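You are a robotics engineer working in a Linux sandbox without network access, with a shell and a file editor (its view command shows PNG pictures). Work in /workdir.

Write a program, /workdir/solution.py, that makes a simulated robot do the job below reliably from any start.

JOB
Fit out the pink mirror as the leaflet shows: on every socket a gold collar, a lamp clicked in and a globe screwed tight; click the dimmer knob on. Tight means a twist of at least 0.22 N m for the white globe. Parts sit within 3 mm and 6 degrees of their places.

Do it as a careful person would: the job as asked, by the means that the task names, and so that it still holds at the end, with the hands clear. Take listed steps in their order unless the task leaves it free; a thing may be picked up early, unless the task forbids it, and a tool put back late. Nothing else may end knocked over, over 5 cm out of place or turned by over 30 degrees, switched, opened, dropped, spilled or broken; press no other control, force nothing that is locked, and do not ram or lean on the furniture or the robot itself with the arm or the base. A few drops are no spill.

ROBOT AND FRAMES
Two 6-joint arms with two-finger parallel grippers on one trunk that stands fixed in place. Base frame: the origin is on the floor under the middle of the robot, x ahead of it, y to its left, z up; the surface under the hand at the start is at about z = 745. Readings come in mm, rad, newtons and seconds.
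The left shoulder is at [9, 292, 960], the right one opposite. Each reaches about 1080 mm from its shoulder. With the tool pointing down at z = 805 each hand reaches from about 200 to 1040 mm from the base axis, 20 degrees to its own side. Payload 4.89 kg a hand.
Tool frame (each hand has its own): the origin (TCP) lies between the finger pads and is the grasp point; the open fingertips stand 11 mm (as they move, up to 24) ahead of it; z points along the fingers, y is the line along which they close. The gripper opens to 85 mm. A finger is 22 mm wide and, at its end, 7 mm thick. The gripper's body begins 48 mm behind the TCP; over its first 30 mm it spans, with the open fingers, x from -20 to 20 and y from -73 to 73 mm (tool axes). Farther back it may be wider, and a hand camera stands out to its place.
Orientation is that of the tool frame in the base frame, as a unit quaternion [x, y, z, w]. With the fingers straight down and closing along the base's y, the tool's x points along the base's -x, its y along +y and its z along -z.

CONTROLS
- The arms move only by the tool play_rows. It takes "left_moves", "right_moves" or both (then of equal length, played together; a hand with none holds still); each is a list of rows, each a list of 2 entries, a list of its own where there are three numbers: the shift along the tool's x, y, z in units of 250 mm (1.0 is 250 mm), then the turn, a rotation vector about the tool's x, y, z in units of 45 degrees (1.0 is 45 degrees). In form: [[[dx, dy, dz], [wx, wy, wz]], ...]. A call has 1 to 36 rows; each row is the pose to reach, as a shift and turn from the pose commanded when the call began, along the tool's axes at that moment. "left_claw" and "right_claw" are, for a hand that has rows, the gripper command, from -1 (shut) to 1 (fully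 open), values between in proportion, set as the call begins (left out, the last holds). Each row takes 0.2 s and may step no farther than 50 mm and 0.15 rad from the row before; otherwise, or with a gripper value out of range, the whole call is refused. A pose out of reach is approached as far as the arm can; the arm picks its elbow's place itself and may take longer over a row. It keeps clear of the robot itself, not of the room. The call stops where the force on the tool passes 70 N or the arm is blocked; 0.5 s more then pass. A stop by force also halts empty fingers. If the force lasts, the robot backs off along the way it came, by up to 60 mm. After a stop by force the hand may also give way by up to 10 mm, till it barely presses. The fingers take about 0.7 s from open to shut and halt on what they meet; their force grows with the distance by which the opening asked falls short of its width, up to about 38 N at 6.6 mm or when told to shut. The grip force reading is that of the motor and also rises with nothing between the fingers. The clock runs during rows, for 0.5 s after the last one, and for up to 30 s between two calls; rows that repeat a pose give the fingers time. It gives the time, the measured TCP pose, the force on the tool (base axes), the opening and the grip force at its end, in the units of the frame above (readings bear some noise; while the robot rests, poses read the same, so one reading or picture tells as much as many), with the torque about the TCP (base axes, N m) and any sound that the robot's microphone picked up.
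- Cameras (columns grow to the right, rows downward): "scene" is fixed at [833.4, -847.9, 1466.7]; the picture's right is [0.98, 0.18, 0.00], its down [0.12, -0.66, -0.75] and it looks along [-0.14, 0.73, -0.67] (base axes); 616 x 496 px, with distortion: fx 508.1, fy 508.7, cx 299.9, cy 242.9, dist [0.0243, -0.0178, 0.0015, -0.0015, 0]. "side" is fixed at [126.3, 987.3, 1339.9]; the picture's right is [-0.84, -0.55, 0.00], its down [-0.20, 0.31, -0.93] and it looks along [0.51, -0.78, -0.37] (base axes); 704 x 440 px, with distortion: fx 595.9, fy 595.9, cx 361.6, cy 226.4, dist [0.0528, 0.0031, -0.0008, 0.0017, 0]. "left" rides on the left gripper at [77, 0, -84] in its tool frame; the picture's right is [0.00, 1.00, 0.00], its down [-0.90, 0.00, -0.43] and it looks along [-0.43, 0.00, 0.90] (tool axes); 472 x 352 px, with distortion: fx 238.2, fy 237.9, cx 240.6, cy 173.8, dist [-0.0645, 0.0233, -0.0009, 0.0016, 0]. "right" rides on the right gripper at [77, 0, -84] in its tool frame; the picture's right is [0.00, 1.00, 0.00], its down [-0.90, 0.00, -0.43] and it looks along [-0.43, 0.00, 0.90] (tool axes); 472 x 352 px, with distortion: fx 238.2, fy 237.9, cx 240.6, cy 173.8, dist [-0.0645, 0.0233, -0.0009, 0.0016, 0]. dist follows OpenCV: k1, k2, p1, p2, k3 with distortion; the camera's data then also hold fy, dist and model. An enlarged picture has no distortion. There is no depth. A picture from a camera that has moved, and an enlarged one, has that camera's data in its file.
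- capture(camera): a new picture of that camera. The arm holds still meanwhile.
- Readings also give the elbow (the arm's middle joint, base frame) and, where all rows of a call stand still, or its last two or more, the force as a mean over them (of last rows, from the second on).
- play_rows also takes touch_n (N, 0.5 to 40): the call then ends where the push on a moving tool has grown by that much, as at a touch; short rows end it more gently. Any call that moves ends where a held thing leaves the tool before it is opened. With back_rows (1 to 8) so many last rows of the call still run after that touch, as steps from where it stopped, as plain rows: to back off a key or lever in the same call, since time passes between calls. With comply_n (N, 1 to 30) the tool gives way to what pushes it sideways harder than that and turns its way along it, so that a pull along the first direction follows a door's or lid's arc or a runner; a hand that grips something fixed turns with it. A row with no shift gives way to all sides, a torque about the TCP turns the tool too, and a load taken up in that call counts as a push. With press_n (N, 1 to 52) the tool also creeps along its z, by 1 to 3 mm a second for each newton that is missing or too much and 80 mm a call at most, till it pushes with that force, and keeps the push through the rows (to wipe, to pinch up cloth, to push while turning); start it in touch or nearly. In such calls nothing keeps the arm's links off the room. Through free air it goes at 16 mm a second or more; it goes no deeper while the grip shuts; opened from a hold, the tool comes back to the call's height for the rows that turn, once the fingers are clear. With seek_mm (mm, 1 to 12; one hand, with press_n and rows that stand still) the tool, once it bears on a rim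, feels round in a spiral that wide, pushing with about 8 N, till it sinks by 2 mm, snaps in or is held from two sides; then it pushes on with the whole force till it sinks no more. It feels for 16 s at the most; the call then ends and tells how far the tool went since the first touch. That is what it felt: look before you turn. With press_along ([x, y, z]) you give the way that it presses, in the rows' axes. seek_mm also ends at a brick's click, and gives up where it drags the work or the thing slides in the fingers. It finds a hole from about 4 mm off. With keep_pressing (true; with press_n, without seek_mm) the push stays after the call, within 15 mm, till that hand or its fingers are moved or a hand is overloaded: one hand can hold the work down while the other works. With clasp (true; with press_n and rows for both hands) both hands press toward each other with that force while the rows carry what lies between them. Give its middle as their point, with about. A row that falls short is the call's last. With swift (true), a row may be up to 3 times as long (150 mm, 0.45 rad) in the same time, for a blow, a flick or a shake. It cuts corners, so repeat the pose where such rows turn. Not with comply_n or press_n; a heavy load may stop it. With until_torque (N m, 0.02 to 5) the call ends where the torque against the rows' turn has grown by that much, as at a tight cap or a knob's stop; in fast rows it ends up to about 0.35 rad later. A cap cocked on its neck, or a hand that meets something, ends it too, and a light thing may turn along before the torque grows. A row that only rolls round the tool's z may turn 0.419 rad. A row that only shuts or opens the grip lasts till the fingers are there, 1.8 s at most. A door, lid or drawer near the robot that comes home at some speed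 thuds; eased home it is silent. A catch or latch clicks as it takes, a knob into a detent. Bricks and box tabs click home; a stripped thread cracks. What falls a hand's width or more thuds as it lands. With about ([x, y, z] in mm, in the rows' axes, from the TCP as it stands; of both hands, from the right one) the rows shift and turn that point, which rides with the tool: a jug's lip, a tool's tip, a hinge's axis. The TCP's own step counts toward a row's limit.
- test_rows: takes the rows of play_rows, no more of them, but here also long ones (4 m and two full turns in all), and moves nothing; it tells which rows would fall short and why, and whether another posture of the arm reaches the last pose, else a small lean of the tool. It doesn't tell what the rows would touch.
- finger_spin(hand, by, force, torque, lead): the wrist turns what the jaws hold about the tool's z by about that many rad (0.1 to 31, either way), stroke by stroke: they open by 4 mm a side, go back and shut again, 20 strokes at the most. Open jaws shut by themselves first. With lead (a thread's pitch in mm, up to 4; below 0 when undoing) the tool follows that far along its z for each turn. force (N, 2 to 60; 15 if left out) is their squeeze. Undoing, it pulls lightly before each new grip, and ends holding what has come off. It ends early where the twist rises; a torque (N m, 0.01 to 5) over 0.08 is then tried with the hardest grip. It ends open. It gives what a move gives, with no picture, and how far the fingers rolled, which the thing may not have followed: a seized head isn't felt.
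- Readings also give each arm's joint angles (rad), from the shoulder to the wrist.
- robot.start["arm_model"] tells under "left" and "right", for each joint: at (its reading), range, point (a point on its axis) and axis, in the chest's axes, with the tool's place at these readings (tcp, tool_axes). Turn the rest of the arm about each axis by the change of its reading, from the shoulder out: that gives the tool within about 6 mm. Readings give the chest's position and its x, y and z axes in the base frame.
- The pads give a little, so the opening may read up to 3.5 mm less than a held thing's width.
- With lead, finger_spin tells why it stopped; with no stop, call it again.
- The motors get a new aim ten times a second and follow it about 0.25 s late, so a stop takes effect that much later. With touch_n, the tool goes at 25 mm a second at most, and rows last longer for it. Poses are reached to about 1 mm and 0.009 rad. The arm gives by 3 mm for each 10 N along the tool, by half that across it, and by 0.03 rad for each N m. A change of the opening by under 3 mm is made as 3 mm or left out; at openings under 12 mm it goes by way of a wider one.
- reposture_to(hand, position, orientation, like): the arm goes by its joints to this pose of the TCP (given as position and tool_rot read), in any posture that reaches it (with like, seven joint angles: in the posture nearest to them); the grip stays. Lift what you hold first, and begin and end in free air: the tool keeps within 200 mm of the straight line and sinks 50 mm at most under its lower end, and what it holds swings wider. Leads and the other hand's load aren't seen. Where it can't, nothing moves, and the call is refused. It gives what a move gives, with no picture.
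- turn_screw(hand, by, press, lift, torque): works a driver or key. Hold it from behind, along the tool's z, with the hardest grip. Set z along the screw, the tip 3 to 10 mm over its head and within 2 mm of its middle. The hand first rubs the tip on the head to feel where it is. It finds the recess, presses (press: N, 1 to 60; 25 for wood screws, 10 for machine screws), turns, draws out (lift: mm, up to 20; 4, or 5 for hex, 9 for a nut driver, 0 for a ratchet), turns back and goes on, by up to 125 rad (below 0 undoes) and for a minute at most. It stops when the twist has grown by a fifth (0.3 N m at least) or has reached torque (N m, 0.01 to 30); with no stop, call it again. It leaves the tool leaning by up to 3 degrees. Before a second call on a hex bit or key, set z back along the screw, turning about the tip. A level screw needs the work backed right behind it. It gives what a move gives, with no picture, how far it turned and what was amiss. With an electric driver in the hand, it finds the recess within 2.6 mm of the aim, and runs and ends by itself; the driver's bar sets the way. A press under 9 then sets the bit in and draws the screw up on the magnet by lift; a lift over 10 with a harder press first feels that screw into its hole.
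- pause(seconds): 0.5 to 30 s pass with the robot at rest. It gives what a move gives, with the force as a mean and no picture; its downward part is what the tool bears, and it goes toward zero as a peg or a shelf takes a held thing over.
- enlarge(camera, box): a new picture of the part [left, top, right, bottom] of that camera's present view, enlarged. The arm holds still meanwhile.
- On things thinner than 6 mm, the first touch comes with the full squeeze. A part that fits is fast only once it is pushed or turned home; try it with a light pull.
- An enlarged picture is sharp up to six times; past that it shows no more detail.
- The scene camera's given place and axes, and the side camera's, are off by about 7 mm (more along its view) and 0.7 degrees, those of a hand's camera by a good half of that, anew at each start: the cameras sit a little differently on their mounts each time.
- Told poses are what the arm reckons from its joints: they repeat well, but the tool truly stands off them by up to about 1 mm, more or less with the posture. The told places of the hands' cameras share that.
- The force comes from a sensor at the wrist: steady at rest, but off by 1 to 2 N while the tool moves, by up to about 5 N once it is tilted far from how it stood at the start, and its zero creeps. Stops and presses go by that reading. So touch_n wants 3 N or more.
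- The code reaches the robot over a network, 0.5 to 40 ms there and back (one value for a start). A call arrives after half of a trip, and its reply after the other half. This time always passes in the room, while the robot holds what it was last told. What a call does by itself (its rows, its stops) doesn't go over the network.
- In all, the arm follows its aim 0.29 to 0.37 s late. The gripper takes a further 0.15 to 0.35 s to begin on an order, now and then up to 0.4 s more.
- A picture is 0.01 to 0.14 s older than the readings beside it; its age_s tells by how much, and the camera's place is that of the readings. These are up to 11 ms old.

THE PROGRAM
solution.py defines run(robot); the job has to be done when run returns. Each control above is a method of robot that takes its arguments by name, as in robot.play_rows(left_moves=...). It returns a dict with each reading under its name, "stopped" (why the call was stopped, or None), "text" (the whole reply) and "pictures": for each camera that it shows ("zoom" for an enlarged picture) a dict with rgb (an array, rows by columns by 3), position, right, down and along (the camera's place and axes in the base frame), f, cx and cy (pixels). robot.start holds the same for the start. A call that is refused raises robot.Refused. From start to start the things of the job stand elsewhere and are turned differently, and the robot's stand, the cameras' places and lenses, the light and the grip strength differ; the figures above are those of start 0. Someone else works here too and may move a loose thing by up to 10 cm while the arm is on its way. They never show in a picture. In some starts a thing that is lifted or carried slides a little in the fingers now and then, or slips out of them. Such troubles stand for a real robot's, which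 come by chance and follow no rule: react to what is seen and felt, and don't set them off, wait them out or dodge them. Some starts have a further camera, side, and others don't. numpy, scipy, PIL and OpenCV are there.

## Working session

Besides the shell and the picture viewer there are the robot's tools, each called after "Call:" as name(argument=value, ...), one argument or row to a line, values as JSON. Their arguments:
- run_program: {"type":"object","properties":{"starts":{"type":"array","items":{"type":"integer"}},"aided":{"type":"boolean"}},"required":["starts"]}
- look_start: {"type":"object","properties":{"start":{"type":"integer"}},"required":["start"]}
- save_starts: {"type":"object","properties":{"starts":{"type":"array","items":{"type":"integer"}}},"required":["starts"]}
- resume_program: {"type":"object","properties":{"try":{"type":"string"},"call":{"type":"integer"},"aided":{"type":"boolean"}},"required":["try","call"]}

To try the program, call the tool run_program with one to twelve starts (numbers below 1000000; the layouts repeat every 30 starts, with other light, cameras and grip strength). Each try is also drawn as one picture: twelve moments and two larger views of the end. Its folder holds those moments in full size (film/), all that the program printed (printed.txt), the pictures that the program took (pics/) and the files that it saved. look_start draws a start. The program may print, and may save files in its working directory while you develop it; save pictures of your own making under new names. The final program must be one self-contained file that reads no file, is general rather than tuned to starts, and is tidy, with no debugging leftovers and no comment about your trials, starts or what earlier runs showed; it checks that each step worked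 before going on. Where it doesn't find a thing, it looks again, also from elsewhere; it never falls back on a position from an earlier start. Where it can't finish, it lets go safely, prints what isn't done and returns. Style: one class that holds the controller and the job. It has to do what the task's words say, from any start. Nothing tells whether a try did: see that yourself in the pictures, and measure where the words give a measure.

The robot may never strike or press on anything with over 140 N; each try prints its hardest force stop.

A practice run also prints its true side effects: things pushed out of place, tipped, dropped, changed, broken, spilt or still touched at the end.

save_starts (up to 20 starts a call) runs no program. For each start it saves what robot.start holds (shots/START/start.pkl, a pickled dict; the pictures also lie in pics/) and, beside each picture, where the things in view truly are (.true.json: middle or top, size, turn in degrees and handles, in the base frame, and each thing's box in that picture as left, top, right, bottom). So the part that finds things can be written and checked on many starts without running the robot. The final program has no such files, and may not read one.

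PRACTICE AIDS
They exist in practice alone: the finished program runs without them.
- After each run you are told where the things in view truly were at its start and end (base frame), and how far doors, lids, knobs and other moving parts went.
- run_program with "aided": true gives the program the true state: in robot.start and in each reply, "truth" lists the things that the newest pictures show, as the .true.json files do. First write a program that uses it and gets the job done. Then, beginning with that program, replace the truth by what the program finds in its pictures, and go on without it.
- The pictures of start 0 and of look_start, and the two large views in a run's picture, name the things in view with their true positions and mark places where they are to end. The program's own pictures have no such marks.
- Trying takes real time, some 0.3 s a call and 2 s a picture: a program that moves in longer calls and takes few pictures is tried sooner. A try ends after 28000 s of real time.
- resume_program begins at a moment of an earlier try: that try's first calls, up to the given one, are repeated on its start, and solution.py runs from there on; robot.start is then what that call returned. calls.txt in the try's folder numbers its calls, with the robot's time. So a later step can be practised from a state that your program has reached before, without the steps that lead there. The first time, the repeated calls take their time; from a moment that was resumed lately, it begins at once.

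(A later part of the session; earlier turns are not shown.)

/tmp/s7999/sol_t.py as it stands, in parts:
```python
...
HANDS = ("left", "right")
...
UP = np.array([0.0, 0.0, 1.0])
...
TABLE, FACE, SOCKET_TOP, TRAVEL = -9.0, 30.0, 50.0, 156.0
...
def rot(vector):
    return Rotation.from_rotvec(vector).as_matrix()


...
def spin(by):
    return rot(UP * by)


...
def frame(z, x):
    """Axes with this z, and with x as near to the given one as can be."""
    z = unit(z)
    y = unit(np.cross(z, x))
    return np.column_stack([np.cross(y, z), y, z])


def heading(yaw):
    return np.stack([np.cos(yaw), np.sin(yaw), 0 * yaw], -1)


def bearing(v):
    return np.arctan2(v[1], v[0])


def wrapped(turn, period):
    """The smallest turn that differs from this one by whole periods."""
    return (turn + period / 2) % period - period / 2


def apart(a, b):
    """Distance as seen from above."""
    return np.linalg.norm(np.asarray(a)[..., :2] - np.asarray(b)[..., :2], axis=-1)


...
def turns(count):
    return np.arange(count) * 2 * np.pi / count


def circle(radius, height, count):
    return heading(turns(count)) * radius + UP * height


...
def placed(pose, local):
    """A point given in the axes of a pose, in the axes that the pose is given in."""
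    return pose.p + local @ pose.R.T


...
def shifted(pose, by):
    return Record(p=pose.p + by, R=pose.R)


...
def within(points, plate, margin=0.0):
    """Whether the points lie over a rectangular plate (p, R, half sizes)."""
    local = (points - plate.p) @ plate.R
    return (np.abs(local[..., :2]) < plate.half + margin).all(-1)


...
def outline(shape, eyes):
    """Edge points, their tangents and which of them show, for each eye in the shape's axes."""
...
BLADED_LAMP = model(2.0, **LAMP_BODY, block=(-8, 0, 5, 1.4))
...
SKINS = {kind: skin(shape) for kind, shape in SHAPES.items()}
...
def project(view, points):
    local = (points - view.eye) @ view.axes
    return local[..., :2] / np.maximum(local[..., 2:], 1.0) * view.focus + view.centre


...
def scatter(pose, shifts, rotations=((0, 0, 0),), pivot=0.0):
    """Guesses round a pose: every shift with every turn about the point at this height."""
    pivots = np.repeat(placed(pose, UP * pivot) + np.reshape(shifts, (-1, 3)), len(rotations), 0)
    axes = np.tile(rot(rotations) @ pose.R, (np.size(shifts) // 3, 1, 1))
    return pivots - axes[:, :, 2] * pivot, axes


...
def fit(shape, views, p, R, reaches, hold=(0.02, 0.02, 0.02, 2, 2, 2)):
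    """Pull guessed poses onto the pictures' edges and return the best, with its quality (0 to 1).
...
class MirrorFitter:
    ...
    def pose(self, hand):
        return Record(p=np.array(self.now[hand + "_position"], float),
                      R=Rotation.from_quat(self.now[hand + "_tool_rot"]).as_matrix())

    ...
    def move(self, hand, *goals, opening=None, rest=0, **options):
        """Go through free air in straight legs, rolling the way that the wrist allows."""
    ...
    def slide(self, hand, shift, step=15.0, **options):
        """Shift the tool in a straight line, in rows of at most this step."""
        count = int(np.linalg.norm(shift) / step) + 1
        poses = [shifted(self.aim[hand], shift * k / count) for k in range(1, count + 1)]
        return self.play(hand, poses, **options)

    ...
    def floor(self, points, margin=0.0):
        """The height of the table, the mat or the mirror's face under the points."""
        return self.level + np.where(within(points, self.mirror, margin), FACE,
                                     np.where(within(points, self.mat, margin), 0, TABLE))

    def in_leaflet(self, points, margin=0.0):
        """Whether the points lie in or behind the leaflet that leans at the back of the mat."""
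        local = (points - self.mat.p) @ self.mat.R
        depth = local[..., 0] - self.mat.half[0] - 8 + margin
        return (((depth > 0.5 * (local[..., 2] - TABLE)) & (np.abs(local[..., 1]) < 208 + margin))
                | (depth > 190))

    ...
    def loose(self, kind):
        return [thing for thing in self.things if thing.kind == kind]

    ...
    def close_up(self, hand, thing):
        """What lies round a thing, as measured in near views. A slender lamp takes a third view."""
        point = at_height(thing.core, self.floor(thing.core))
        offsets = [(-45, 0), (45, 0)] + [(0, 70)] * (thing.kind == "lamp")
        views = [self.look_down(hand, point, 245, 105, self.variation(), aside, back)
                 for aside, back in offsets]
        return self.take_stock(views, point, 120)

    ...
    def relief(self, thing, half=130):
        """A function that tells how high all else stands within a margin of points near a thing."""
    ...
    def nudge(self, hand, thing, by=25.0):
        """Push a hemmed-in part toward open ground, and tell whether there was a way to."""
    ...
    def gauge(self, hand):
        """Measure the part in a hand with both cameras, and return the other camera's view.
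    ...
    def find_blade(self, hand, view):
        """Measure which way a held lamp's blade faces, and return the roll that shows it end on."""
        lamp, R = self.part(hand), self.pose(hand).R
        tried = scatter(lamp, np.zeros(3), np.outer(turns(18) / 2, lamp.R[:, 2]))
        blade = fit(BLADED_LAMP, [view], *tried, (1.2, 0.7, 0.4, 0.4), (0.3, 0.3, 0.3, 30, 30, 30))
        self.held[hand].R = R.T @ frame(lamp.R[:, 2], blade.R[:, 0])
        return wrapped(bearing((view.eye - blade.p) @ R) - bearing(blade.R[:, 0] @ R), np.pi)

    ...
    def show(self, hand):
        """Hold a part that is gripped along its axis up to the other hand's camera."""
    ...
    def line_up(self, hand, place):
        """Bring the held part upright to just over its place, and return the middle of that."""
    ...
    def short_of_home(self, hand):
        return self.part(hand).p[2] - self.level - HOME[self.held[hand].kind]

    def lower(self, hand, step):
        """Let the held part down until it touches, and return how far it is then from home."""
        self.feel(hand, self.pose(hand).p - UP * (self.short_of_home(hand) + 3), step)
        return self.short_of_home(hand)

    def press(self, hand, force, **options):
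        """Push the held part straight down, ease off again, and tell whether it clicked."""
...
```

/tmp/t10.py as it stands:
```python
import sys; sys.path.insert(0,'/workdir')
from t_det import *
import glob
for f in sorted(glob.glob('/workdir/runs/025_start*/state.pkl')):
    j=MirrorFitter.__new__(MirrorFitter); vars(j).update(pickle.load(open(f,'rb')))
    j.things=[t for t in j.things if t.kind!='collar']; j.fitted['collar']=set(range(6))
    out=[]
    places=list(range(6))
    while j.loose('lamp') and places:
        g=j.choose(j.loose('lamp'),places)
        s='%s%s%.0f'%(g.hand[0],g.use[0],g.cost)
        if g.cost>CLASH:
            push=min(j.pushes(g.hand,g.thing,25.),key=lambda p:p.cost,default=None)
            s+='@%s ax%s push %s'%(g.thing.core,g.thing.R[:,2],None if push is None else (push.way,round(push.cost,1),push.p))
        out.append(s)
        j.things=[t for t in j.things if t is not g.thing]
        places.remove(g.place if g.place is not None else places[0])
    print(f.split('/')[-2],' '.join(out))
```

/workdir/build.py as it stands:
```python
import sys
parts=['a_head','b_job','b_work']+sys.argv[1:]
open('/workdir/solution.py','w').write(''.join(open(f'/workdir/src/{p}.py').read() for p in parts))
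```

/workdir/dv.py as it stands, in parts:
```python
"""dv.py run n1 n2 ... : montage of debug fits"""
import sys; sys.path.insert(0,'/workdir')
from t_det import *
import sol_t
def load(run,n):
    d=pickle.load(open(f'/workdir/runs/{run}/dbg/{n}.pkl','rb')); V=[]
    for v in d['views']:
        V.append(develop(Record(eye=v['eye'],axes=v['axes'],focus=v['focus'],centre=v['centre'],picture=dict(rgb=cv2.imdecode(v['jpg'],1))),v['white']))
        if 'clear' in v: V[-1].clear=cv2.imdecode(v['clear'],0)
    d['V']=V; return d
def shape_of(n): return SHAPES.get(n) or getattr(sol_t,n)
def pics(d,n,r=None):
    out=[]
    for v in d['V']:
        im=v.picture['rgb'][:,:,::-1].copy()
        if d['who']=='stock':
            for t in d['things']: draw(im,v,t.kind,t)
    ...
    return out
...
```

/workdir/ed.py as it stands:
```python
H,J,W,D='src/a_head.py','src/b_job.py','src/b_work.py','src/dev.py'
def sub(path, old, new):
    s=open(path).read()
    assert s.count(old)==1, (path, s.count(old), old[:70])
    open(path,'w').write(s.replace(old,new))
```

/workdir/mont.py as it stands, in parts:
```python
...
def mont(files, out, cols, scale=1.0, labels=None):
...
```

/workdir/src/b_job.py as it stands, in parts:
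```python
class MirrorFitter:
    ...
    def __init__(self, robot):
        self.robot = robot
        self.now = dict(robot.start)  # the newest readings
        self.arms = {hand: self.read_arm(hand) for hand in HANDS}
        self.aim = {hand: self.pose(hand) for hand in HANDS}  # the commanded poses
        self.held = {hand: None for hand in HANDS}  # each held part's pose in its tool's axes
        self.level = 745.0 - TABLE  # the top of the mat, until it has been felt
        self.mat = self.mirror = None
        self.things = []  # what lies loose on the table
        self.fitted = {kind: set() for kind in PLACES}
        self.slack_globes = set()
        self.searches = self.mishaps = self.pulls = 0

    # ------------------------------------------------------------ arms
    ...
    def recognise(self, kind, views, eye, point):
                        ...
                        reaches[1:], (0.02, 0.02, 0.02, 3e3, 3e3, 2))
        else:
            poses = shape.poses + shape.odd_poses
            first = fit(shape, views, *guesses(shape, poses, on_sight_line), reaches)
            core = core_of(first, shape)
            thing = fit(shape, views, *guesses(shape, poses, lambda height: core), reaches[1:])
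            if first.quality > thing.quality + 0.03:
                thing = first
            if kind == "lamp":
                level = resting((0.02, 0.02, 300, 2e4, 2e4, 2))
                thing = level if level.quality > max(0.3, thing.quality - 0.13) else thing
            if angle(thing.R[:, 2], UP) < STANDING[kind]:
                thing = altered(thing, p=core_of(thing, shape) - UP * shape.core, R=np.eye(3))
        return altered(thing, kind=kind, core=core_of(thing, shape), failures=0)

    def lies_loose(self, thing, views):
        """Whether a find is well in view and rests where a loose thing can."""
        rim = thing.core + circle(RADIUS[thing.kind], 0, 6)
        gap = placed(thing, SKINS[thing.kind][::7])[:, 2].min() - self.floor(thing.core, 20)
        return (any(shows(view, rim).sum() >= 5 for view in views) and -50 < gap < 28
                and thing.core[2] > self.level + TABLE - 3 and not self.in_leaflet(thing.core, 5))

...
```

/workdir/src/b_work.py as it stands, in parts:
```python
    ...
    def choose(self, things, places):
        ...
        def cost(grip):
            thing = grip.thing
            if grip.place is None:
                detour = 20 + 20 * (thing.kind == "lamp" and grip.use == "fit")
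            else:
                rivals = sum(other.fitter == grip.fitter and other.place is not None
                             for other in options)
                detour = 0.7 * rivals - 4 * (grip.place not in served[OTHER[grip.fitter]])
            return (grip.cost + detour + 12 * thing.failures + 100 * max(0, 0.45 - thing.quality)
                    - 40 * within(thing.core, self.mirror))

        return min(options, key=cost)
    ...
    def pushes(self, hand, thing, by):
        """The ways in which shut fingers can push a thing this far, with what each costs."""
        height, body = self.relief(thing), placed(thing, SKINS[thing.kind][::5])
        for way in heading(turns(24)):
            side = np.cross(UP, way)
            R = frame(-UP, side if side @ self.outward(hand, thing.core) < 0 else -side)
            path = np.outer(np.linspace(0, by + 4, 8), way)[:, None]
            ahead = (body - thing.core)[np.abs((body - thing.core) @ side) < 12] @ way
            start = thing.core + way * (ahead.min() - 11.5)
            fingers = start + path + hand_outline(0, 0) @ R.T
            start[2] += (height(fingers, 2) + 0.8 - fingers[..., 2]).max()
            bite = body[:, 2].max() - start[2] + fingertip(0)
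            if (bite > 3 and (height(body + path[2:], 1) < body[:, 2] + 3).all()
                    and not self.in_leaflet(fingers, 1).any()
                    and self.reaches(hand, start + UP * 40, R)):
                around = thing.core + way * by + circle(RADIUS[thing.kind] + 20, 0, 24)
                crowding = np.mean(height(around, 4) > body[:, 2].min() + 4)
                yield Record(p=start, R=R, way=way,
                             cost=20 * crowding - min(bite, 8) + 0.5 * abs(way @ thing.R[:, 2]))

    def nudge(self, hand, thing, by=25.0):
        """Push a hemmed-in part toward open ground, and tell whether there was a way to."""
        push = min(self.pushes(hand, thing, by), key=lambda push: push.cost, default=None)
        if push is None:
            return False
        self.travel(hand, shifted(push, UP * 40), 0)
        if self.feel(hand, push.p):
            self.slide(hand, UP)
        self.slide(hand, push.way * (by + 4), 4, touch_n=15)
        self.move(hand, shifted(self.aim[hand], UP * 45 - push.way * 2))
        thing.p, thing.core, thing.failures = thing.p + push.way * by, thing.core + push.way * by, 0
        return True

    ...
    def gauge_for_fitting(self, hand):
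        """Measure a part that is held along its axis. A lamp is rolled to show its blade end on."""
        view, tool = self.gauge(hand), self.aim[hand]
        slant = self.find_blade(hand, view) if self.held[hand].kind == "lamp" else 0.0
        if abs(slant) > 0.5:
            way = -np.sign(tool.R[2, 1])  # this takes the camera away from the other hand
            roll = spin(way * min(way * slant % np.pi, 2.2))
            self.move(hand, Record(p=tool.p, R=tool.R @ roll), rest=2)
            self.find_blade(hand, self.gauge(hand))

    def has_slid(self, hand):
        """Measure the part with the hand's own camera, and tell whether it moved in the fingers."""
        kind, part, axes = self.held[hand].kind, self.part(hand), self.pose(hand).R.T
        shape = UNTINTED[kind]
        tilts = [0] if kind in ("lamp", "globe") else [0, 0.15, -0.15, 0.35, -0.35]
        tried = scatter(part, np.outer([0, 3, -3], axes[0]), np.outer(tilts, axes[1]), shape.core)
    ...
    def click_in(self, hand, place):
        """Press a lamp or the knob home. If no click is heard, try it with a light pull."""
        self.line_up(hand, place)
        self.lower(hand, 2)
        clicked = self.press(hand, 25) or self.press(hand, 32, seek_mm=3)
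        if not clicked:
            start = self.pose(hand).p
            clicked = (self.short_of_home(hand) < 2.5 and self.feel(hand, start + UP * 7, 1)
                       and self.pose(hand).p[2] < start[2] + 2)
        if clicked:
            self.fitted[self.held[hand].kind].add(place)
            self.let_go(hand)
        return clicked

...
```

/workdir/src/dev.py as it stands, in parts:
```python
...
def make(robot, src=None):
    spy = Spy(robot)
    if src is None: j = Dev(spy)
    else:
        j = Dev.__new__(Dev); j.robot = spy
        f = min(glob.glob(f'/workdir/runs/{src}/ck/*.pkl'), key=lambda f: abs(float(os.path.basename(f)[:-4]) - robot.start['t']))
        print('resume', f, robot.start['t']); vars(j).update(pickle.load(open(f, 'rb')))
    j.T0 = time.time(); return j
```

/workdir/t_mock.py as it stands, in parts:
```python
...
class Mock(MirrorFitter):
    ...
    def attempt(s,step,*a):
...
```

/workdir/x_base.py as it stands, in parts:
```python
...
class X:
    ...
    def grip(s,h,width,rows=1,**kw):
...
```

```bash
cd /workdir && python3 - <<'E'
from ed import *
sub(W, '''        """Measure a part that is held along its axis. A lamp is rolled to show its blade end on."""
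        view, tool = self.gauge(hand), self.aim[hand]
        slant = self.find_blade(hand, view) if self.held[hand].kind == "lamp" else 0.0
        if abs(slant) > 0.5:
            way = -np.sign(tool.R[2, 1])  # this takes the camera away from the other hand
            roll = spin(way * min(way * slant % np.pi, 2.2))
            self.move(hand, Record(p=tool.p, R=tool.R @ roll), rest=2)
            self.find_blade(hand, self.gauge(hand))
''', '''        """Measure a part that is held along its axis. A lamp is rolled to show its blade end on.

        The cameras then face each other and judge depth badly, so that look serves the blade only.
        """
        view, tool, part = self.gauge(hand), self.aim[hand], self.held[hand]
        slant = self.find_blade(hand, view) if part.kind == "lamp" else 0.0
        if abs(slant) > 0.5:
            origin, axis = part.p, part.R[:, 2]
            way = -np.sign(tool.R[2, 1])  # this takes the camera away from the other hand
            roll = spin(way * min(way * slant % np.pi, 2.2))
            self.move(hand, Record(p=tool.p, R=tool.R @ roll), rest=2)
            self.find_blade(hand, self.gauge(hand))
            part.p, part.R = origin, frame(axis, part.R[:, 0])
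''')
sub(J, '''            if kind == "lamp":
                level =''', '''            if kind != "knob":
                level =''')
sub(J, '''thing.core[2] > self.level + TABLE - 3 and not self.in_leaflet(thing.core, 5))''',
 '''thing.core[2] > self.floor(thing.core, -12) - 1
                and not self.in_leaflet(thing.core, 5))''')
sub(W, '''            return (grip.cost + detour + 12 * thing.failures + 100 * max(0, 0.45 - thing.quality)
                    - 40 * within(thing.core, self.mirror))
''', '''            # What lies on the mirror goes first, as does a globe that fitted ones would hem in.
            urgent = within(thing.core, self.mirror, 60 * (thing.kind == "globe"))
            return (grip.cost + detour + 12 * thing.failures + 100 * max(0, 0.45 - thing.quality)
                    - 40 * urgent)
''')
sub(W, '''        """Push a hemmed-in part toward open ground, and tell whether there was a way to."""
        push = min(self.pushes(hand, thing, by), key=lambda push: push.cost, default=None)
        if push is None:
            return False
''', '''        """Push a hemmed-in part toward open ground, and tell whether an untried way was left."""
        tried = [way for spot, way in self.nudges if apart(spot, thing.core) < 8]
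        pushes = [push for push in self.pushes(hand, thing, by)
                  if all(push.way @ way < 0.85 for way in tried)]
        if not pushes:
            return False
        push = min(pushes, key=lambda push: push.cost)
        self.nudges.append((thing.core, push.way))
''')
sub(J, '''        self.slack_globes = set()
''', '''        self.slack_globes = set()
        self.nudges = []  # from where and which way things have been pushed
''')
sub(W, "for spot, way in self.nudges if apart(spot, thing.core) < 8]", "for start, way in self.nudges if apart(start, thing.core) < 8]")
sub(D, "print('resume', f, robot.start['t']); vars(j)", "j.nudges = []; print('resume', f, robot.start['t']); vars(j)")
E
cat > src/d_x.py <<'E'
def run(robot):
    j = make(robot, '032_start56'); j.save = lambda: None
    h = [h for h in HANDS if j.held[h]][0]
    place = {465: 3}[int(robot.start['t'])]
    j.line_up(h, place); s = j.lower(h, 2)
    print(s, j.press(h, 30, seek_mm=4), j.short_of_home(h))
E
python3 build.py dev d_x; grep -n " 465\.[0-9] s" runs/032_start56/calls.txt
```

```text
321:321 465.2 s play_rows
322:322 465.2 s enlarge
323:323 465.3 s enlarge
```

Call:
resume_program(
  try="032_start56",
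  call=321,
  aided=true,
)

```text
start 56: the program ran to its end; ended at 483 s after 9 calls; force stops 0; side effects: vanity lamp4 is still touched; picture: runs/033_start56/film.png
truly, at the start (base frame, mm): pink vanity mirror middle [705.0, 10.0, 779.0], turned -90.0 degrees; gold collar middle [897.0, 386.0, 755.0], turned -143.0 degrees; gold collar middle [830.0, 283.0, 758.0], turned -90.0 degrees; gold collar middle [830.0, 211.0, 758.0], turned -90.0 degrees; gold collar middle [756.0, 355.0, 758.0], turned -90.0 degrees; gold collar middle [768.0, 294.0, 758.0], turned -85.0 degrees; gold collar middle [765.0, 212.0, 758.0], turned 13.0 degrees; yellow lamp capsule middle [704.0, 312.0, 761.0], turned -32.0 degrees; white globe middle [844.0, -184.0, 775.0], turned 145.0 degrees; yellow lamp capsule middle [675.0, 283.0, 774.0], turned -90.0 degrees; white globe middle [915.0, -268.0, 766.0], turned 132.0 degrees; yellow lamp capsule middle [675.0, 211.0, 774.0], turned -90.0 degrees; white globe middle [939.0, -430.0, 767.0], turned -37.0 degrees; yellow lamp capsule middle [546.0, 327.0, 752.0], turned -140.0 degrees; white globe middle [725.0, -190.0, 781.0], turned -90.0 degrees; yellow lamp capsule middle [547.0, 106.0, 752.0], turned -168.0 degrees
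truly, at the end (base frame, mm): pink vanity mirror middle [705.0, 10.0, 779.0], turned -90.0 degrees; gold collar middle [627.0, -105.0, 788.0], turned 134.0 degrees; gold collar middle [783.0, -105.0, 788.0], turned -111.0 degrees; gold collar middle [783.0, 125.0, 788.0], turned -97.0 degrees; gold collar middle [627.0, 125.0, 788.0], turned -118.0 degrees; gold collar middle [705.0, -105.0, 788.0], turned -84.0 degrees; gold collar middle [704.0, 125.0, 788.0], turned 4.0 degrees; yellow lamp capsule middle [783.0, -105.0, 814.0], turned 89.0 degrees; white globe middle [844.0, -184.0, 775.0], turned 145.0 degrees; yellow lamp capsule middle [705.0, 125.0, 814.0], turned -91.0 degrees; white globe middle [915.0, -268.0, 766.0], turned 132.0 degrees; yellow lamp capsule middle [783.0, 125.0, 814.0], turned -90.0 degrees; white globe middle [939.0, -430.0, 767.0], turned -37.0 degrees; yellow lamp capsule middle [546.0, 327.0, 752.0], turned -140.0 degrees; white globe middle [725.0, -190.0, 781.0], turned -90.0 degrees; yellow lamp capsule middle [705.0, -105.0, 814.0], turned 88.0 degrees
resume /workdir/runs/032_start56/ck/465.2.pkl 465.2
5.735252693921325 True -6.7641601942571015
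```

```bash
cd /workdir && cat > src/d_x.py <<'E'
def run(robot):
    j = make(robot, '032_start56'); j.save = lambda: None
    h = 'left'; place = 3
    j.show(h); print('held', j.held[h].p, j.held[h].R[:, 2] * 57.3)
    for off in [(0, 0), (1.2, 0), (-1.2, 0), (0, 1.2), (0, -1.2), (2, 2), (-2, 2), (2, -2), (-2.5, -1)]:
        j.line_up(h, place); j.slide(h, np.r_[off, 0]); p0 = j.pose(h).p; s = j.lower(h, 2); t0 = j.now['t']
        c = s > 4 and j.press(h, 6, seek_mm=4)
        print(off, 'touch %.1f' % s, c, 'short %.1f' % j.short_of_home(h), j.pose(h).p - p0, 't %.1f' % (j.now['t'] - t0), j.held[h].p, j.held[h].R[:2, 2] * 57.3)
        if c: break
        j.slide(h, UP * 14, 2, touch_n=12); j.move(h, shifted(j.aim[h], UP * 30))
E
python3 build.py dev d_x
```

```text
(no output)
```

Call:
resume_program(
  try="032_start56",
  call=321,
  aided=true,
)

```text
start 56: the program ran to its end; ended at 619 s after 100 calls; force stops 0; side effects: vanity lamp4 is still touched; picture: runs/034_start56/film.png
truly, at the start (base frame, mm): pink vanity mirror middle [705.0, 10.0, 779.0], turned -90.0 degrees; gold collar middle [897.0, 386.0, 755.0], turned -143.0 degrees; gold collar middle [830.0, 283.0, 758.0], turned -90.0 degrees; gold collar middle [830.0, 211.0, 758.0], turned -90.0 degrees; gold collar middle [756.0, 355.0, 758.0], turned -90.0 degrees; gold collar middle [768.0, 294.0, 758.0], turned -85.0 degrees; gold collar middle [765.0, 212.0, 758.0], turned 13.0 degrees; yellow lamp capsule middle [704.0, 312.0, 761.0], turned -32.0 degrees; white globe middle [844.0, -184.0, 775.0], turned 145.0 degrees; yellow lamp capsule middle [675.0, 283.0, 774.0], turned -90.0 degrees; white globe middle [915.0, -268.0, 766.0], turned 132.0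 degrees; yellow lamp capsule middle [675.0, 211.0, 774.0], turned -90.0 degrees; white globe middle [939.0, -430.0, 767.0], turned -37.0 degrees; yellow lamp capsule middle [546.0, 327.0, 752.0], turned -140.0 degrees; white globe middle [725.0, -190.0, 781.0], turned -90.0 degrees; yellow lamp capsule middle [547.0, 106.0, 752.0], turned -168.0 degrees
truly, at the end (base frame, mm): pink vanity mirror middle [705.0, 10.0, 779.0], turned -90.0 degrees; gold collar middle [627.0, -105.0, 788.0], turned 134.0 degrees; gold collar middle [783.0, -105.0, 788.0], turned -111.0 degrees; gold collar middle [783.0, 125.0, 788.0], turned -97.0 degrees; gold collar middle [627.0, 125.0, 788.0], turned -118.0 degrees; gold collar middle [705.0, -105.0, 788.0], turned -84.0 degrees; gold collar middle [704.0, 125.0, 788.0], turned 4.0 degrees; yellow lamp capsule middle [783.0, -105.0, 814.0], turned 89.0 degrees; white globe middle [844.0, -184.0, 775.0], turned 145.0 degrees; yellow lamp capsule middle [705.0, 125.0, 814.0], turned -91.0 degrees; white globe middle [915.0, -268.0, 766.0], turned 132.0 degrees; yellow lamp capsule middle [783.0, 125.0, 814.0], turned -90.0 degrees; white globe middle [939.0, -430.0, 767.0], turned -37.0 degrees; yellow lamp capsule middle [546.0, 327.0, 752.0], turned -140.0 degrees; white globe middle [725.0, -190.0, 781.0], turned -90.0 degrees; yellow lamp capsule middle [705.0, -105.0, 859.0], turned 88.0 degrees
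resume /workdir/runs/032_start56/ck/465.2.pkl 465.2
held [ 0.3  0.6 39.1] [ -0.1   0.8 -57.3]
(0, 0) touch 7.0 False short 1.4 [-1.1  0.9 -9.5] t 7.3 [ 0.  -1.3 39.1] [0.3 1. ]
(1.2, 0) touch 7.4 False short 1.2 [ -1.4  -0.4 -10. ] t 5.0 [-0.5 -0.4 39.1] [0.2 0.1]
(-1.2, 0) touch 2.5 False short 2.5 [ 0.2  0.3 -8.5] t 0.0 [-0.6 -0.6 39.1] [0.2 0.1]
(0, 1.2) touch 7.8 False short 1.5 [  1.7   0.2 -10. ] t 7.2 [-0.2 -0.4 39.1] [ 0.5 -0.2]
(0, -1.2) touch 7.5 False short 0.8 [  0.6   1.7 -10.3] t 9.2 [-1.1 -0.5 39.1] [2.7 0.4]
(2, 2) touch 7.3 False short 0.4 [ -1.5   0.2 -10.9] t 7.9 [-2.5 -0.5 39.1] [4.7 0.1]
(-2, 2) touch 6.0 False short -0.0 [  1.1  -1.2 -11. ] t 5.0 [-3.3 -0.3 39.1] [6.8 0.6]
(2, -2) touch 6.2 False short -0.2 [ -1.8   1.6 -11.1] t 5.1 [-4.6 -0.8 39.1] [8.3 0.3]
(-2.5, -1) touch 6.1 False short -0.6 [  1.4  -0.4 -11.6] t 4.6 [-5.  -0.4 39.1] [ 9.2 -0.1]
```

```bash
cd /workdir && python3 - <<'E'
from ed import *
sub(W, '''        """Press a lamp or the knob home. If no click is heard, try it with a light pull."""
        self.line_up(hand, place)
        self.lower(hand, 2)
        clicked = self.press(hand, 25) or self.press(hand, 32, seek_mm=3)
''', '''        """Press a lamp or the knob home. If no click is heard, try it with a light pull.

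        A lamp that stands on the rim would tip under the push, so it feels for its slot first.
        """
        self.line_up(hand, place)
        on_rim = self.lower(hand, 2) > 4 and self.held[hand].kind == "lamp"
        clicked = (not on_rim and self.press(hand, 25)) or self.press(hand, 30, seek_mm=4)
''')
E
cat > /tmp/t15.py <<'E'
import sys; sys.path.insert(0,'/workdir')
from dv import *
ims=[]
for run,n,err in [('032_start103',53,3),('032_start103',67,-3),('032_start56',86,4),('032_start56',50,-1),('031_start58',61,4),('032_start103',60,0),('030_start62',99,-1),('023_start66',56,0)]:
    d=load(run,n); v=d['V'][0]; r0=d['r']; ax=d['R'][0][:,2]; c=Record(p=d['p'][0],R=d['R'][0]); out=[]
    def yaw(r): return np.degrees(wrapped(bearing(r.R[:,0]@r0.R),np.pi))
    for cnt,hold in ((18,(.3,.3,.3,30,30,30)),(45,(.3,.3,.3,30,30,30)),(45,(.3,.3,.3,3,3,3))):
        r=fit(BLADED_LAMP,[v],*scatter(c,np.zeros(3),np.outer(turns(cnt)/2,ax)),(1.2,.7,.4,.4),hold); out.append('%.1f q%.2f'%(yaw(r),r.quality))
    prof=[]
    for a in range(-8,9,2):
        r=fit(BLADED_LAMP,[v],r0.p[None],(rot(r0.R[:,2]*np.radians(a))@r0.R)[None],(.4,.3),(.3,.3,.3,1e5,1e5,1e5)); prof.append('%.2f'%r.quality)
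    print(run,n,'err',err,out,' '.join(prof))
    im=v.picture['rgb'][:,:,::-1].copy(); u=project(v,placed(r0,-4*UP)).astype(int)
    big=cv2.resize(im[max(0,u[1]-58):u[1]+59,u[0]-78:u[0]+79],None,fx=3,fy=3,interpolation=cv2.INTER_CUBIC)
    L,_,s=outline(BLADED_LAMP,(r0.R.T@(v.eye-r0.p))[None])
    for q in project(v,L[s>0]@r0.R.T+r0.p): cv2.circle(big,tuple(((q-[u[0]-78,max(0,u[1]-58)])*3+1).astype(int)),1,(0,0,255),-1)
    ims.append(cv2.resize(big,(471,351)))
mont(ims,'v/a.png',4,1)
E
python3 /tmp/t15.py
```

```text
032_start103 53 err 3 ['0.0 q0.49', '0.3 q0.49', '1.3 q0.51'] 0.29 0.30 0.30 0.33 0.41 0.43 0.33 0.33 0.34
032_start103 67 err -3 ['0.0 q0.50', '-0.7 q0.50', '-0.9 q0.51'] 0.30 0.34 0.36 0.40 0.42 0.35 0.36 0.32 0.29
032_start56 86 err 4 ['0.0 q0.45', '0.2 q0.45', '-0.0 q0.45'] 0.22 0.23 0.25 0.32 0.40 0.28 0.24 0.27 0.24
032_start56 50 err -1 ['-0.0 q0.55', '-0.0 q0.55', '-0.4 q0.55'] 0.37 0.38 0.43 0.41 0.47 0.42 0.43 0.40 0.37
031_start58 61 err 4 ['-4.1 q0.48', '-4.1 q0.48', '-0.1 q0.49'] 0.29 0.33 0.36 0.40 0.41 0.39 0.33 0.28 0.27
032_start103 60 err 0 ['-0.1 q0.58', '-0.3 q0.57', '-0.4 q0.58'] 0.28 0.27 0.34 0.42 0.50 0.41 0.35 0.30 0.27
030_start62 99 err -1 ['0.0 q0.57', '-1.0 q0.56', '0.1 q0.58'] 0.33 0.37 0.42 0.46 0.51 0.47 0.46 0.39 0.36
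023_start66 56 err 0 ['0.0 q0.47', '0.5 q0.48', '1.7 q0.47'] 0.30 0.31 0.33 0.35 0.42 0.40 0.40 0.37 0.34
```

View /workdir/v/a.png

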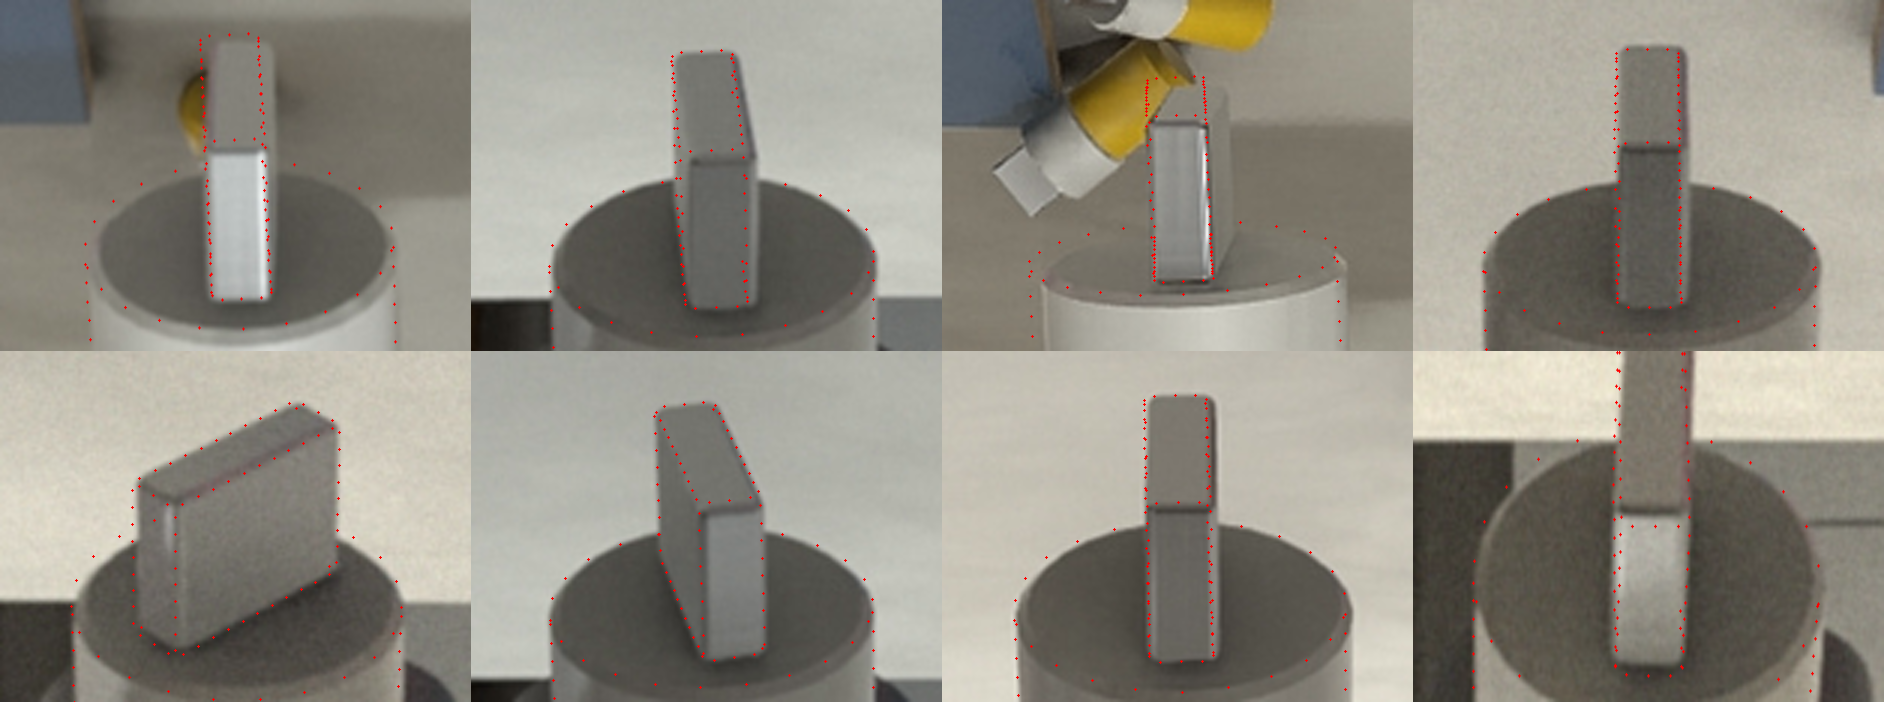

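```bash
cd /workdir && python3 - <<'E'
from ed import *
sub(W, "roll = spin(way * min(way * slant % np.pi, 2.2))", "roll = spin(way * (way * slant % np.pi - 0.3))")
sub(W, '''        """Measure a part that is held along its axis. A lamp is rolled to show its blade end on.

        The cameras then face each other and judge depth badly, so that look serves the blade only.
        """''', '''        """Measure a part that is held along its axis.

        A lamp is rolled until its blade shows nearly end on. The cameras then face each other and
        judge depth badly, so that second look serves for the blade alone.
        """''')
E
cat > src/d_x.py <<'E'
def run(robot):
    j = make(robot, '032_start103'); j.save = lambda: None
    for _ in range(5):
        if not j.attempt(j.fit_one, 'globe'): j.attempt(j.free_hands)
        t = j.loose('globe')
        if not t or apart(t[0].core, [633, -123]) > 45: break
E
python3 build.py dev d_x; grep -n " 1170\.[0-9] s" runs/032_start103/calls.txt; timeout 500 python3 t_mock.py 0 30 2>&1 | tail -32
```

```text
751:751 1170.8 s play_rows
752:752 1170.8 s enlarge
0 t982 gap 219 {'c-shift': 1, 'l-shift': 2} {} {}
1 t1109 gap 94 {'l-shift': 5, 'g-shift': 1} {} {}
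2 t1076 gap 209 {'pull': 1, 'c-shift': 2, 'l-shift': 1, 'g-shift': 2} {} {}
3 t958 gap 117 {'l-shift': 2, 'nudge': 1} {} {}
4 t996 gap 117 {'l-shift': 2} {'leaflet pick<pick': 4, 'leaflet feel<pick': 10, 'leaflet set_grip<close_on': 1} {}
5 t918 gap 129 {} {} {}
6 t907 gap 269 {} {} {}
7 t947 gap 290 {'l-shift': 1} {} {}
8 t947 gap 135 {'l-shift': 2, 'nudge': 1} {} {}
9 t985 gap 159 {'c-shift': 1, 'l-shift': 2} {} {}
10 t934 gap 176 {'l-shift': 1} {} {}
11 t975 gap 82 {'l-shift': 2, 'g-shift': 1} {} {}
12 t1003 gap 94 {'l-shift': 2} {} {}
13 t1012 gap 96 {'l-shift': 3} {} {}
14 t1066 gap 127 {'l-shift': 4} {} {}
15 t996 gap 93 {'l-shift': 2} {} {}
16 t996 gap 171 {'l-shift': 3, 'nudge': 0} {'clash lamp [907. 238. 752.]': 1, 'leaflet feel<pick': 8, 'leaflet set_grip<close_on': 1} {}
17 t1027 gap 117 {'l-shift': 2, 'g-shift': 1} {} {}
18 t947 gap 124 {} {} {}
19 t998 gap 145 {'l-shift': 3} {} {}
20 t987 gap 161 {'l-shift': 2} {} {}
21 t975 gap 133 {'l-shift': 4} {} {}
22 t943 gap 192 {'l-shift': 1} {} {}
23 t1033 gap 153 {'l-shift': 3, 'nudge': 1} {} {}
```

```bash
cd /workdir && cat > src/d_x.py <<'E'
def run(robot):
    j = make(robot, '025_start133'); j.save = lambda: None
    for at in ([633, -123], [720, -130], [783, -232]):
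        t = min(j.loose('globe'), key=lambda t: apart(t.core, at))
        for _ in range(2):
            t = min([o for o in j.close_up('right', t) if o.kind == 'globe'], key=lambda o: apart(o.core, t.core))
            print(t.core, t.R[:, 2], end=' ')
            print(j.nudge('right', t), j.nudges[-1][1], j.now['right_position'])
        t = min([o for o in j.close_up('right', t) if o.kind == 'globe'], key=lambda o: apart(o.core, t.core)); print(t.core, t.R[:, 2])
E
python3 build.py dev d_x
```

```text
(no output)
```

Call:
resume_program(
  try="025_start133",
  call=93,
  aided=true,
)

```text
start 133: the program ran to its end; ended at 225 s after 64 calls; force stops 0; side effects: none; picture: runs/035_start133/film.png
truly, at the start (base frame, mm): pink vanity mirror middle [605.0, 60.0, 779.0], turned -90.0 degrees; gold collar middle [716.0, 448.0, 756.0], turned 67.0 degrees; gold collar middle [751.0, 358.0, 758.0], turned -175.0 degrees; gold collar middle [756.0, 166.0, 758.0], turned 166.0 degrees; gold collar middle [586.0, 371.0, 758.0], turned -179.0 degrees; gold collar middle [656.0, 333.0, 758.0], turned -90.0 degrees; gold collar middle [654.0, 276.0, 758.0], turned -99.0 degrees; yellow lamp capsule middle [795.0, 310.0, 758.0], turned -21.0 degrees; white globe middle [720.0, -130.0, 775.0], turned -138.0 degrees; yellow lamp capsule middle [613.0, 425.0, 761.0], turned 77.0 degrees; white globe middle [783.0, -232.0, 775.0], turned 180.0 degrees; yellow lamp capsule middle [575.0, 232.0, 761.0], turned -99.0 degrees; white globe middle [804.0, -325.0, 767.0], turned 79.0 degrees; yellow lamp capsule middle [494.0, 339.0, 761.0], turned -29.0 degrees; white globe middle [627.0, -123.0, 775.0], turned 89.0 degrees; yellow lamp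 capsule middle [440.0, 449.0, 752.0], turned -3.0 degrees
truly, at the end (base frame, mm): pink vanity mirror middle [605.0, 60.0, 779.0], turned -90.0 degrees; gold collar middle [716.0, 448.0, 756.0], turned 67.0 degrees; gold collar middle [751.0, 358.0, 758.0], turned -174.0 degrees; gold collar middle [756.0, 166.0, 758.0], turned 166.0 degrees; gold collar middle [586.0, 371.0, 758.0], turned -179.0 degrees; gold collar middle [656.0, 333.0, 758.0], turned -90.0 degrees; gold collar middle [654.0, 276.0, 758.0], turned -99.0 degrees; yellow lamp capsule middle [795.0, 310.0, 758.0], turned -23.0 degrees; white globe middle [709.0, -142.0, 775.0], turned -140.0 degrees; yellow lamp capsule middle [613.0, 425.0, 761.0], turned 77.0 degrees; white globe middle [893.0, -271.0, 766.0], turned -16.0 degrees; yellow lamp capsule middle [575.0, 232.0, 761.0], turned -99.0 degrees; white globe middle [804.0, -325.0, 767.0], turned 79.0 degrees; yellow lamp capsule middle [494.0, 339.0, 761.0], turned -29.0 degrees; white globe middle [625.0, -164.0, 775.0], turned 85.0 degrees; yellow lamp capsule middle [440.0, 449.0, 752.0], turned -3.0 degrees
resume /workdir/runs/025_start133/ck/999.0.pkl 126.2
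[ 630.9 -123.2  775.7] [ 1.  -0.   0.2] True [-0. -1.  0.] [631.2, -107.7, 859.4]
[ 630.1 -137.5  775.2] [ 1.  -0.1  0.2] True [-0. -1.  0.] [629.9, -130.6, 839.0]
[ 628.4 -165.3  775.1] [ 1.  -0.2  0.2]
[ 716.8 -127.3  775.2] [-0.7  0.7  0.2] True [-0.7 -0.7  0. ] [721.6, -122.4, 834.8]
[ 695.4 -147.7  775.1] [-0.6  0.7  0.2] True [0.9 0.5 0. ] [681.3, -155.1, 857.8]
[ 706.5 -139.6  775.6] [-0.6  0.8  0.2]
[ 782.4 -228.2  775.2] [-0.   1.   0.2] True [1. 0. 0.] [776.0, -228.1, 835.6]
[ 870.9 -252.1  766.6] [0.5 0.8 0.2] True [ 0.9 -0.5  0. ] [864.8, -248.5, 825.3]
[ 895.  -268.   766.4] [0.6 0.8 0.2]
```

```bash
cd /workdir && python3 - <<'E'
from ed import *
sub(W, '''        height, body = self.relief(thing), placed(thing, SKINS[thing.kind][::5])
        for way in heading(turns(24)):
            side = np.cross(UP, way)
            R = frame(-UP, side if side @ self.outward(hand, thing.core) < 0 else -side)
''', '''        height, body = self.relief(thing), placed(thing, SKINS[thing.kind][::5])
        outward = self.outward(hand, thing.core)
        for way in heading(turns(24)):
            side = np.cross(UP, way)
            R = frame(-UP, side if side @ outward < 0 else -side)
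''')
sub(W, '''                yield Record(p=start, R=R, way=way,
                             cost=20 * crowding - min(bite, 8) + 0.5 * abs(way @ thing.R[:, 2]))
''', '''                yield Record(p=start, R=R, way=way, cost=20 * crowding - min(bite, 8)
                             + 0.5 * abs(way @ thing.R[:, 2]) + max(0, way @ outward))
''')
E
python3 build.py dev d_full; python3 /tmp/t10.py | grep push
```

```text
025_start130 lp-0 rp0 rp0 rp4 rs-0 ls50@[646.4 266.2 760.4] ax[-0.6  0.8 -0.1] push (array([-0.3, -1. ,  0. ]), np.float64(-1.8), array([651.9, 286.5, 778.5]))
025_start133 lf-0 lp0 lp0 lp3 ls3 lp64@[539.2 457.2 751.8] ax[ 0.9  0.4 -0.1] push (array([-0.5,  0.9,  0. ]), np.float64(-5.5), array([548.5, 441.1, 778.9]))
025_start137 rp-0 lp0 rp1 rs2 ls4 lp60@[501.3 316.1 751. ] ax[ 0.4 -0.9 -0.1] push (array([-1. , -0.3,  0. ]), np.float64(-5.5), array([519.6, 321. , 778.1]))
```

Call:
run_program(
  starts=[34,41],
)

```text
start 34: the program ran to its end; ended at 1246 s after 781 calls; force stops 0; side effects: none; picture: runs/036_start34/film.png
truly, at the start (base frame, mm): pink vanity mirror middle [655.0, 60.0, 779.0], turned -90.0 degrees; gold collar middle [847.0, 387.0, 755.0], turned 29.0 degrees; gold collar middle [780.0, 333.0, 758.0], turned -90.0 degrees; gold collar middle [780.0, 261.0, 758.0], turned -90.0 degrees; gold collar middle [728.0, 412.0, 758.0], turned 6.0 degrees; gold collar middle [630.0, 437.0, 758.0], turned -123.0 degrees; gold collar middle [706.0, 261.0, 758.0], turned -90.0 degrees; yellow lamp capsule middle [656.0, 292.0, 761.0], turned 93.0 degrees; white globe middle [771.0, -130.0, 775.0], turned 4.0 degrees; yellow lamp capsule middle [655.0, 369.0, 761.0], turned 81.0 degrees; white globe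 middle [752.0, -375.0, 766.0], turned -159.0 degrees; yellow lamp capsule middle [651.0, 324.0, 761.0], turned 2.0 degrees; white globe middle [874.0, -201.0, 766.0], turned -2.0 degrees; yellow lamp capsule middle [533.0, 291.0, 761.0], turned -21.0 degrees; white globe middle [675.0, -140.0, 781.0], turned -90.0 degrees; yellow lamp capsule middle [527.0, 228.0, 761.0], turned -32.0 degrees
truly, at the end (base frame, mm): pink vanity mirror middle [655.0, 60.0, 779.0], turned -90.0 degrees; gold collar middle [577.0, 175.0, 788.0], turned 2.0 degrees; gold collar middle [734.0, 174.0, 788.0], turned -111.0 degrees; gold collar middle [732.0, -56.0, 788.0], turned -111.0 degrees; gold collar middle [656.0, 175.0, 788.0], turned -17.0 degrees; gold collar middle [577.0, -54.0, 788.0], turned 134.0 degrees; gold collar middle [654.0, -54.0, 788.0], turned -114.0 degrees; yellow lamp capsule middle [578.0, 176.0, 814.0], turned 90.0 degrees; white globe middle [734.0, 174.0, 820.0], turned 107.0 degrees; yellow lamp capsule middle [656.0, 175.0, 814.0], turned 90.0 degrees; white globe middle [656.0, 175.0, 820.0], turned -139.0 degrees; yellow lamp capsule middle [576.0, -54.0, 814.0], turned 89.0 degrees; white globe middle [576.0, -54.0, 820.0], turned -163.0 degrees; yellow lamp capsule middle [734.0, 174.0, 814.0], turned -90.0 degrees; white globe middle [732.0, -56.0, 820.0], turned -18.0 degrees; yellow lamp capsule middle [654.0, -55.0, 814.0], turned -90.0 degrees
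Mishap: the globe lies badly in the right hand
The mirror is fitted out.
sim 1245.8 real 1069 mishaps 1

start 41: the program ran to its end; ended at 1307 s after 823 calls; force stops 0; side effects: none; picture: runs/036_start41/film.png
truly, at the start (base frame, mm): pink vanity mirror middle [655.0, 110.0, 779.0], turned -90.0 degrees; gold collar middle [780.0, 455.0, 758.0], turned -90.0 degrees; gold collar middle [780.0, 383.0, 758.0], turned -90.0 degrees; gold collar middle [780.0, 311.0, 758.0], turned -90.0 degrees; gold collar middle [846.0, 414.0, 755.0], turned -48.0 degrees; gold collar middle [706.0, 383.0, 758.0], turned -90.0 degrees; gold collar middle [706.0, 311.0, 758.0], turned -90.0 degrees; yellow lamp capsule middle [703.0, 511.0, 752.0], turned -44.0 degrees; white globe middle [801.0, -88.0, 775.0], turned 157.0 degrees; yellow lamp capsule middle [669.0, 504.0, 752.0], turned 78.0 degrees; white globe middle [678.0, -178.0, 775.0], turned 82.0 degrees; yellow lamp capsule middle [836.0, 559.0, 753.0], turned 96.0 degrees; white globe middle [680.0, -359.0, 766.0], turned -17.0 degrees; yellow lamp capsule middle [625.0, 418.0, 761.0], turned 38.0 degrees; white globe middle [659.0, -79.0, 775.0], turned 106.0 degrees; yellow lamp capsule middle [481.0, 434.0, 752.0], turned 114.0 degrees
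truly, at the end (base frame, mm): pink vanity mirror middle [655.0, 111.0, 779.0], turned -90.0 degrees; gold collar middle [733.0, -5.0, 788.0], turned -123.0 degrees; gold collar middle [733.0, 225.0, 788.0], turned -106.0 degrees; gold collar middle [654.0, 225.0, 788.0], turned -93.0 degrees; gold collar middle [576.0, -4.0, 788.0], turned -113.0 degrees; gold collar middle [655.0, -4.0, 788.0], turned -126.0 degrees; gold collar middle [577.0, 226.0, 788.0], turned -95.0 degrees; yellow lamp capsule middle [577.0, 226.0, 814.0], turned -90.0 degrees; white globe middle [733.0, 226.0, 820.0], turned -164.0 degrees; yellow lamp capsule middle [577.0, -4.0, 814.0], turned 92.0 degrees; white globe middle [655.0, 226.0, 820.0], turned -165.0 degrees; yellow lamp capsule middle [655.0, 226.0, 814.0], turned -91.0 degrees; white globe middle [577.0, 226.0, 820.0], turned -23.0 degrees; yellow lamp capsule middle [655.0, -4.0, 814.0], turned -90.0 degrees; white globe middle [733.0, -4.0, 820.0], turned 177.0 degrees; yellow lamp capsule middle [733.0, 226.0, 814.0], turned -91.0 degrees
Mishap: the left hand was stopped: stopped in row 5 (left hand): the held thing left the tool; the commanded pose is now the measured one
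Mishap: the left hand was stopped: stopped in row 6 (left hand): the held thing left the tool; the commanded pose is now the measured one
The mirror is fitted out.
sim 1307.2 real 1120 mishaps 2
```

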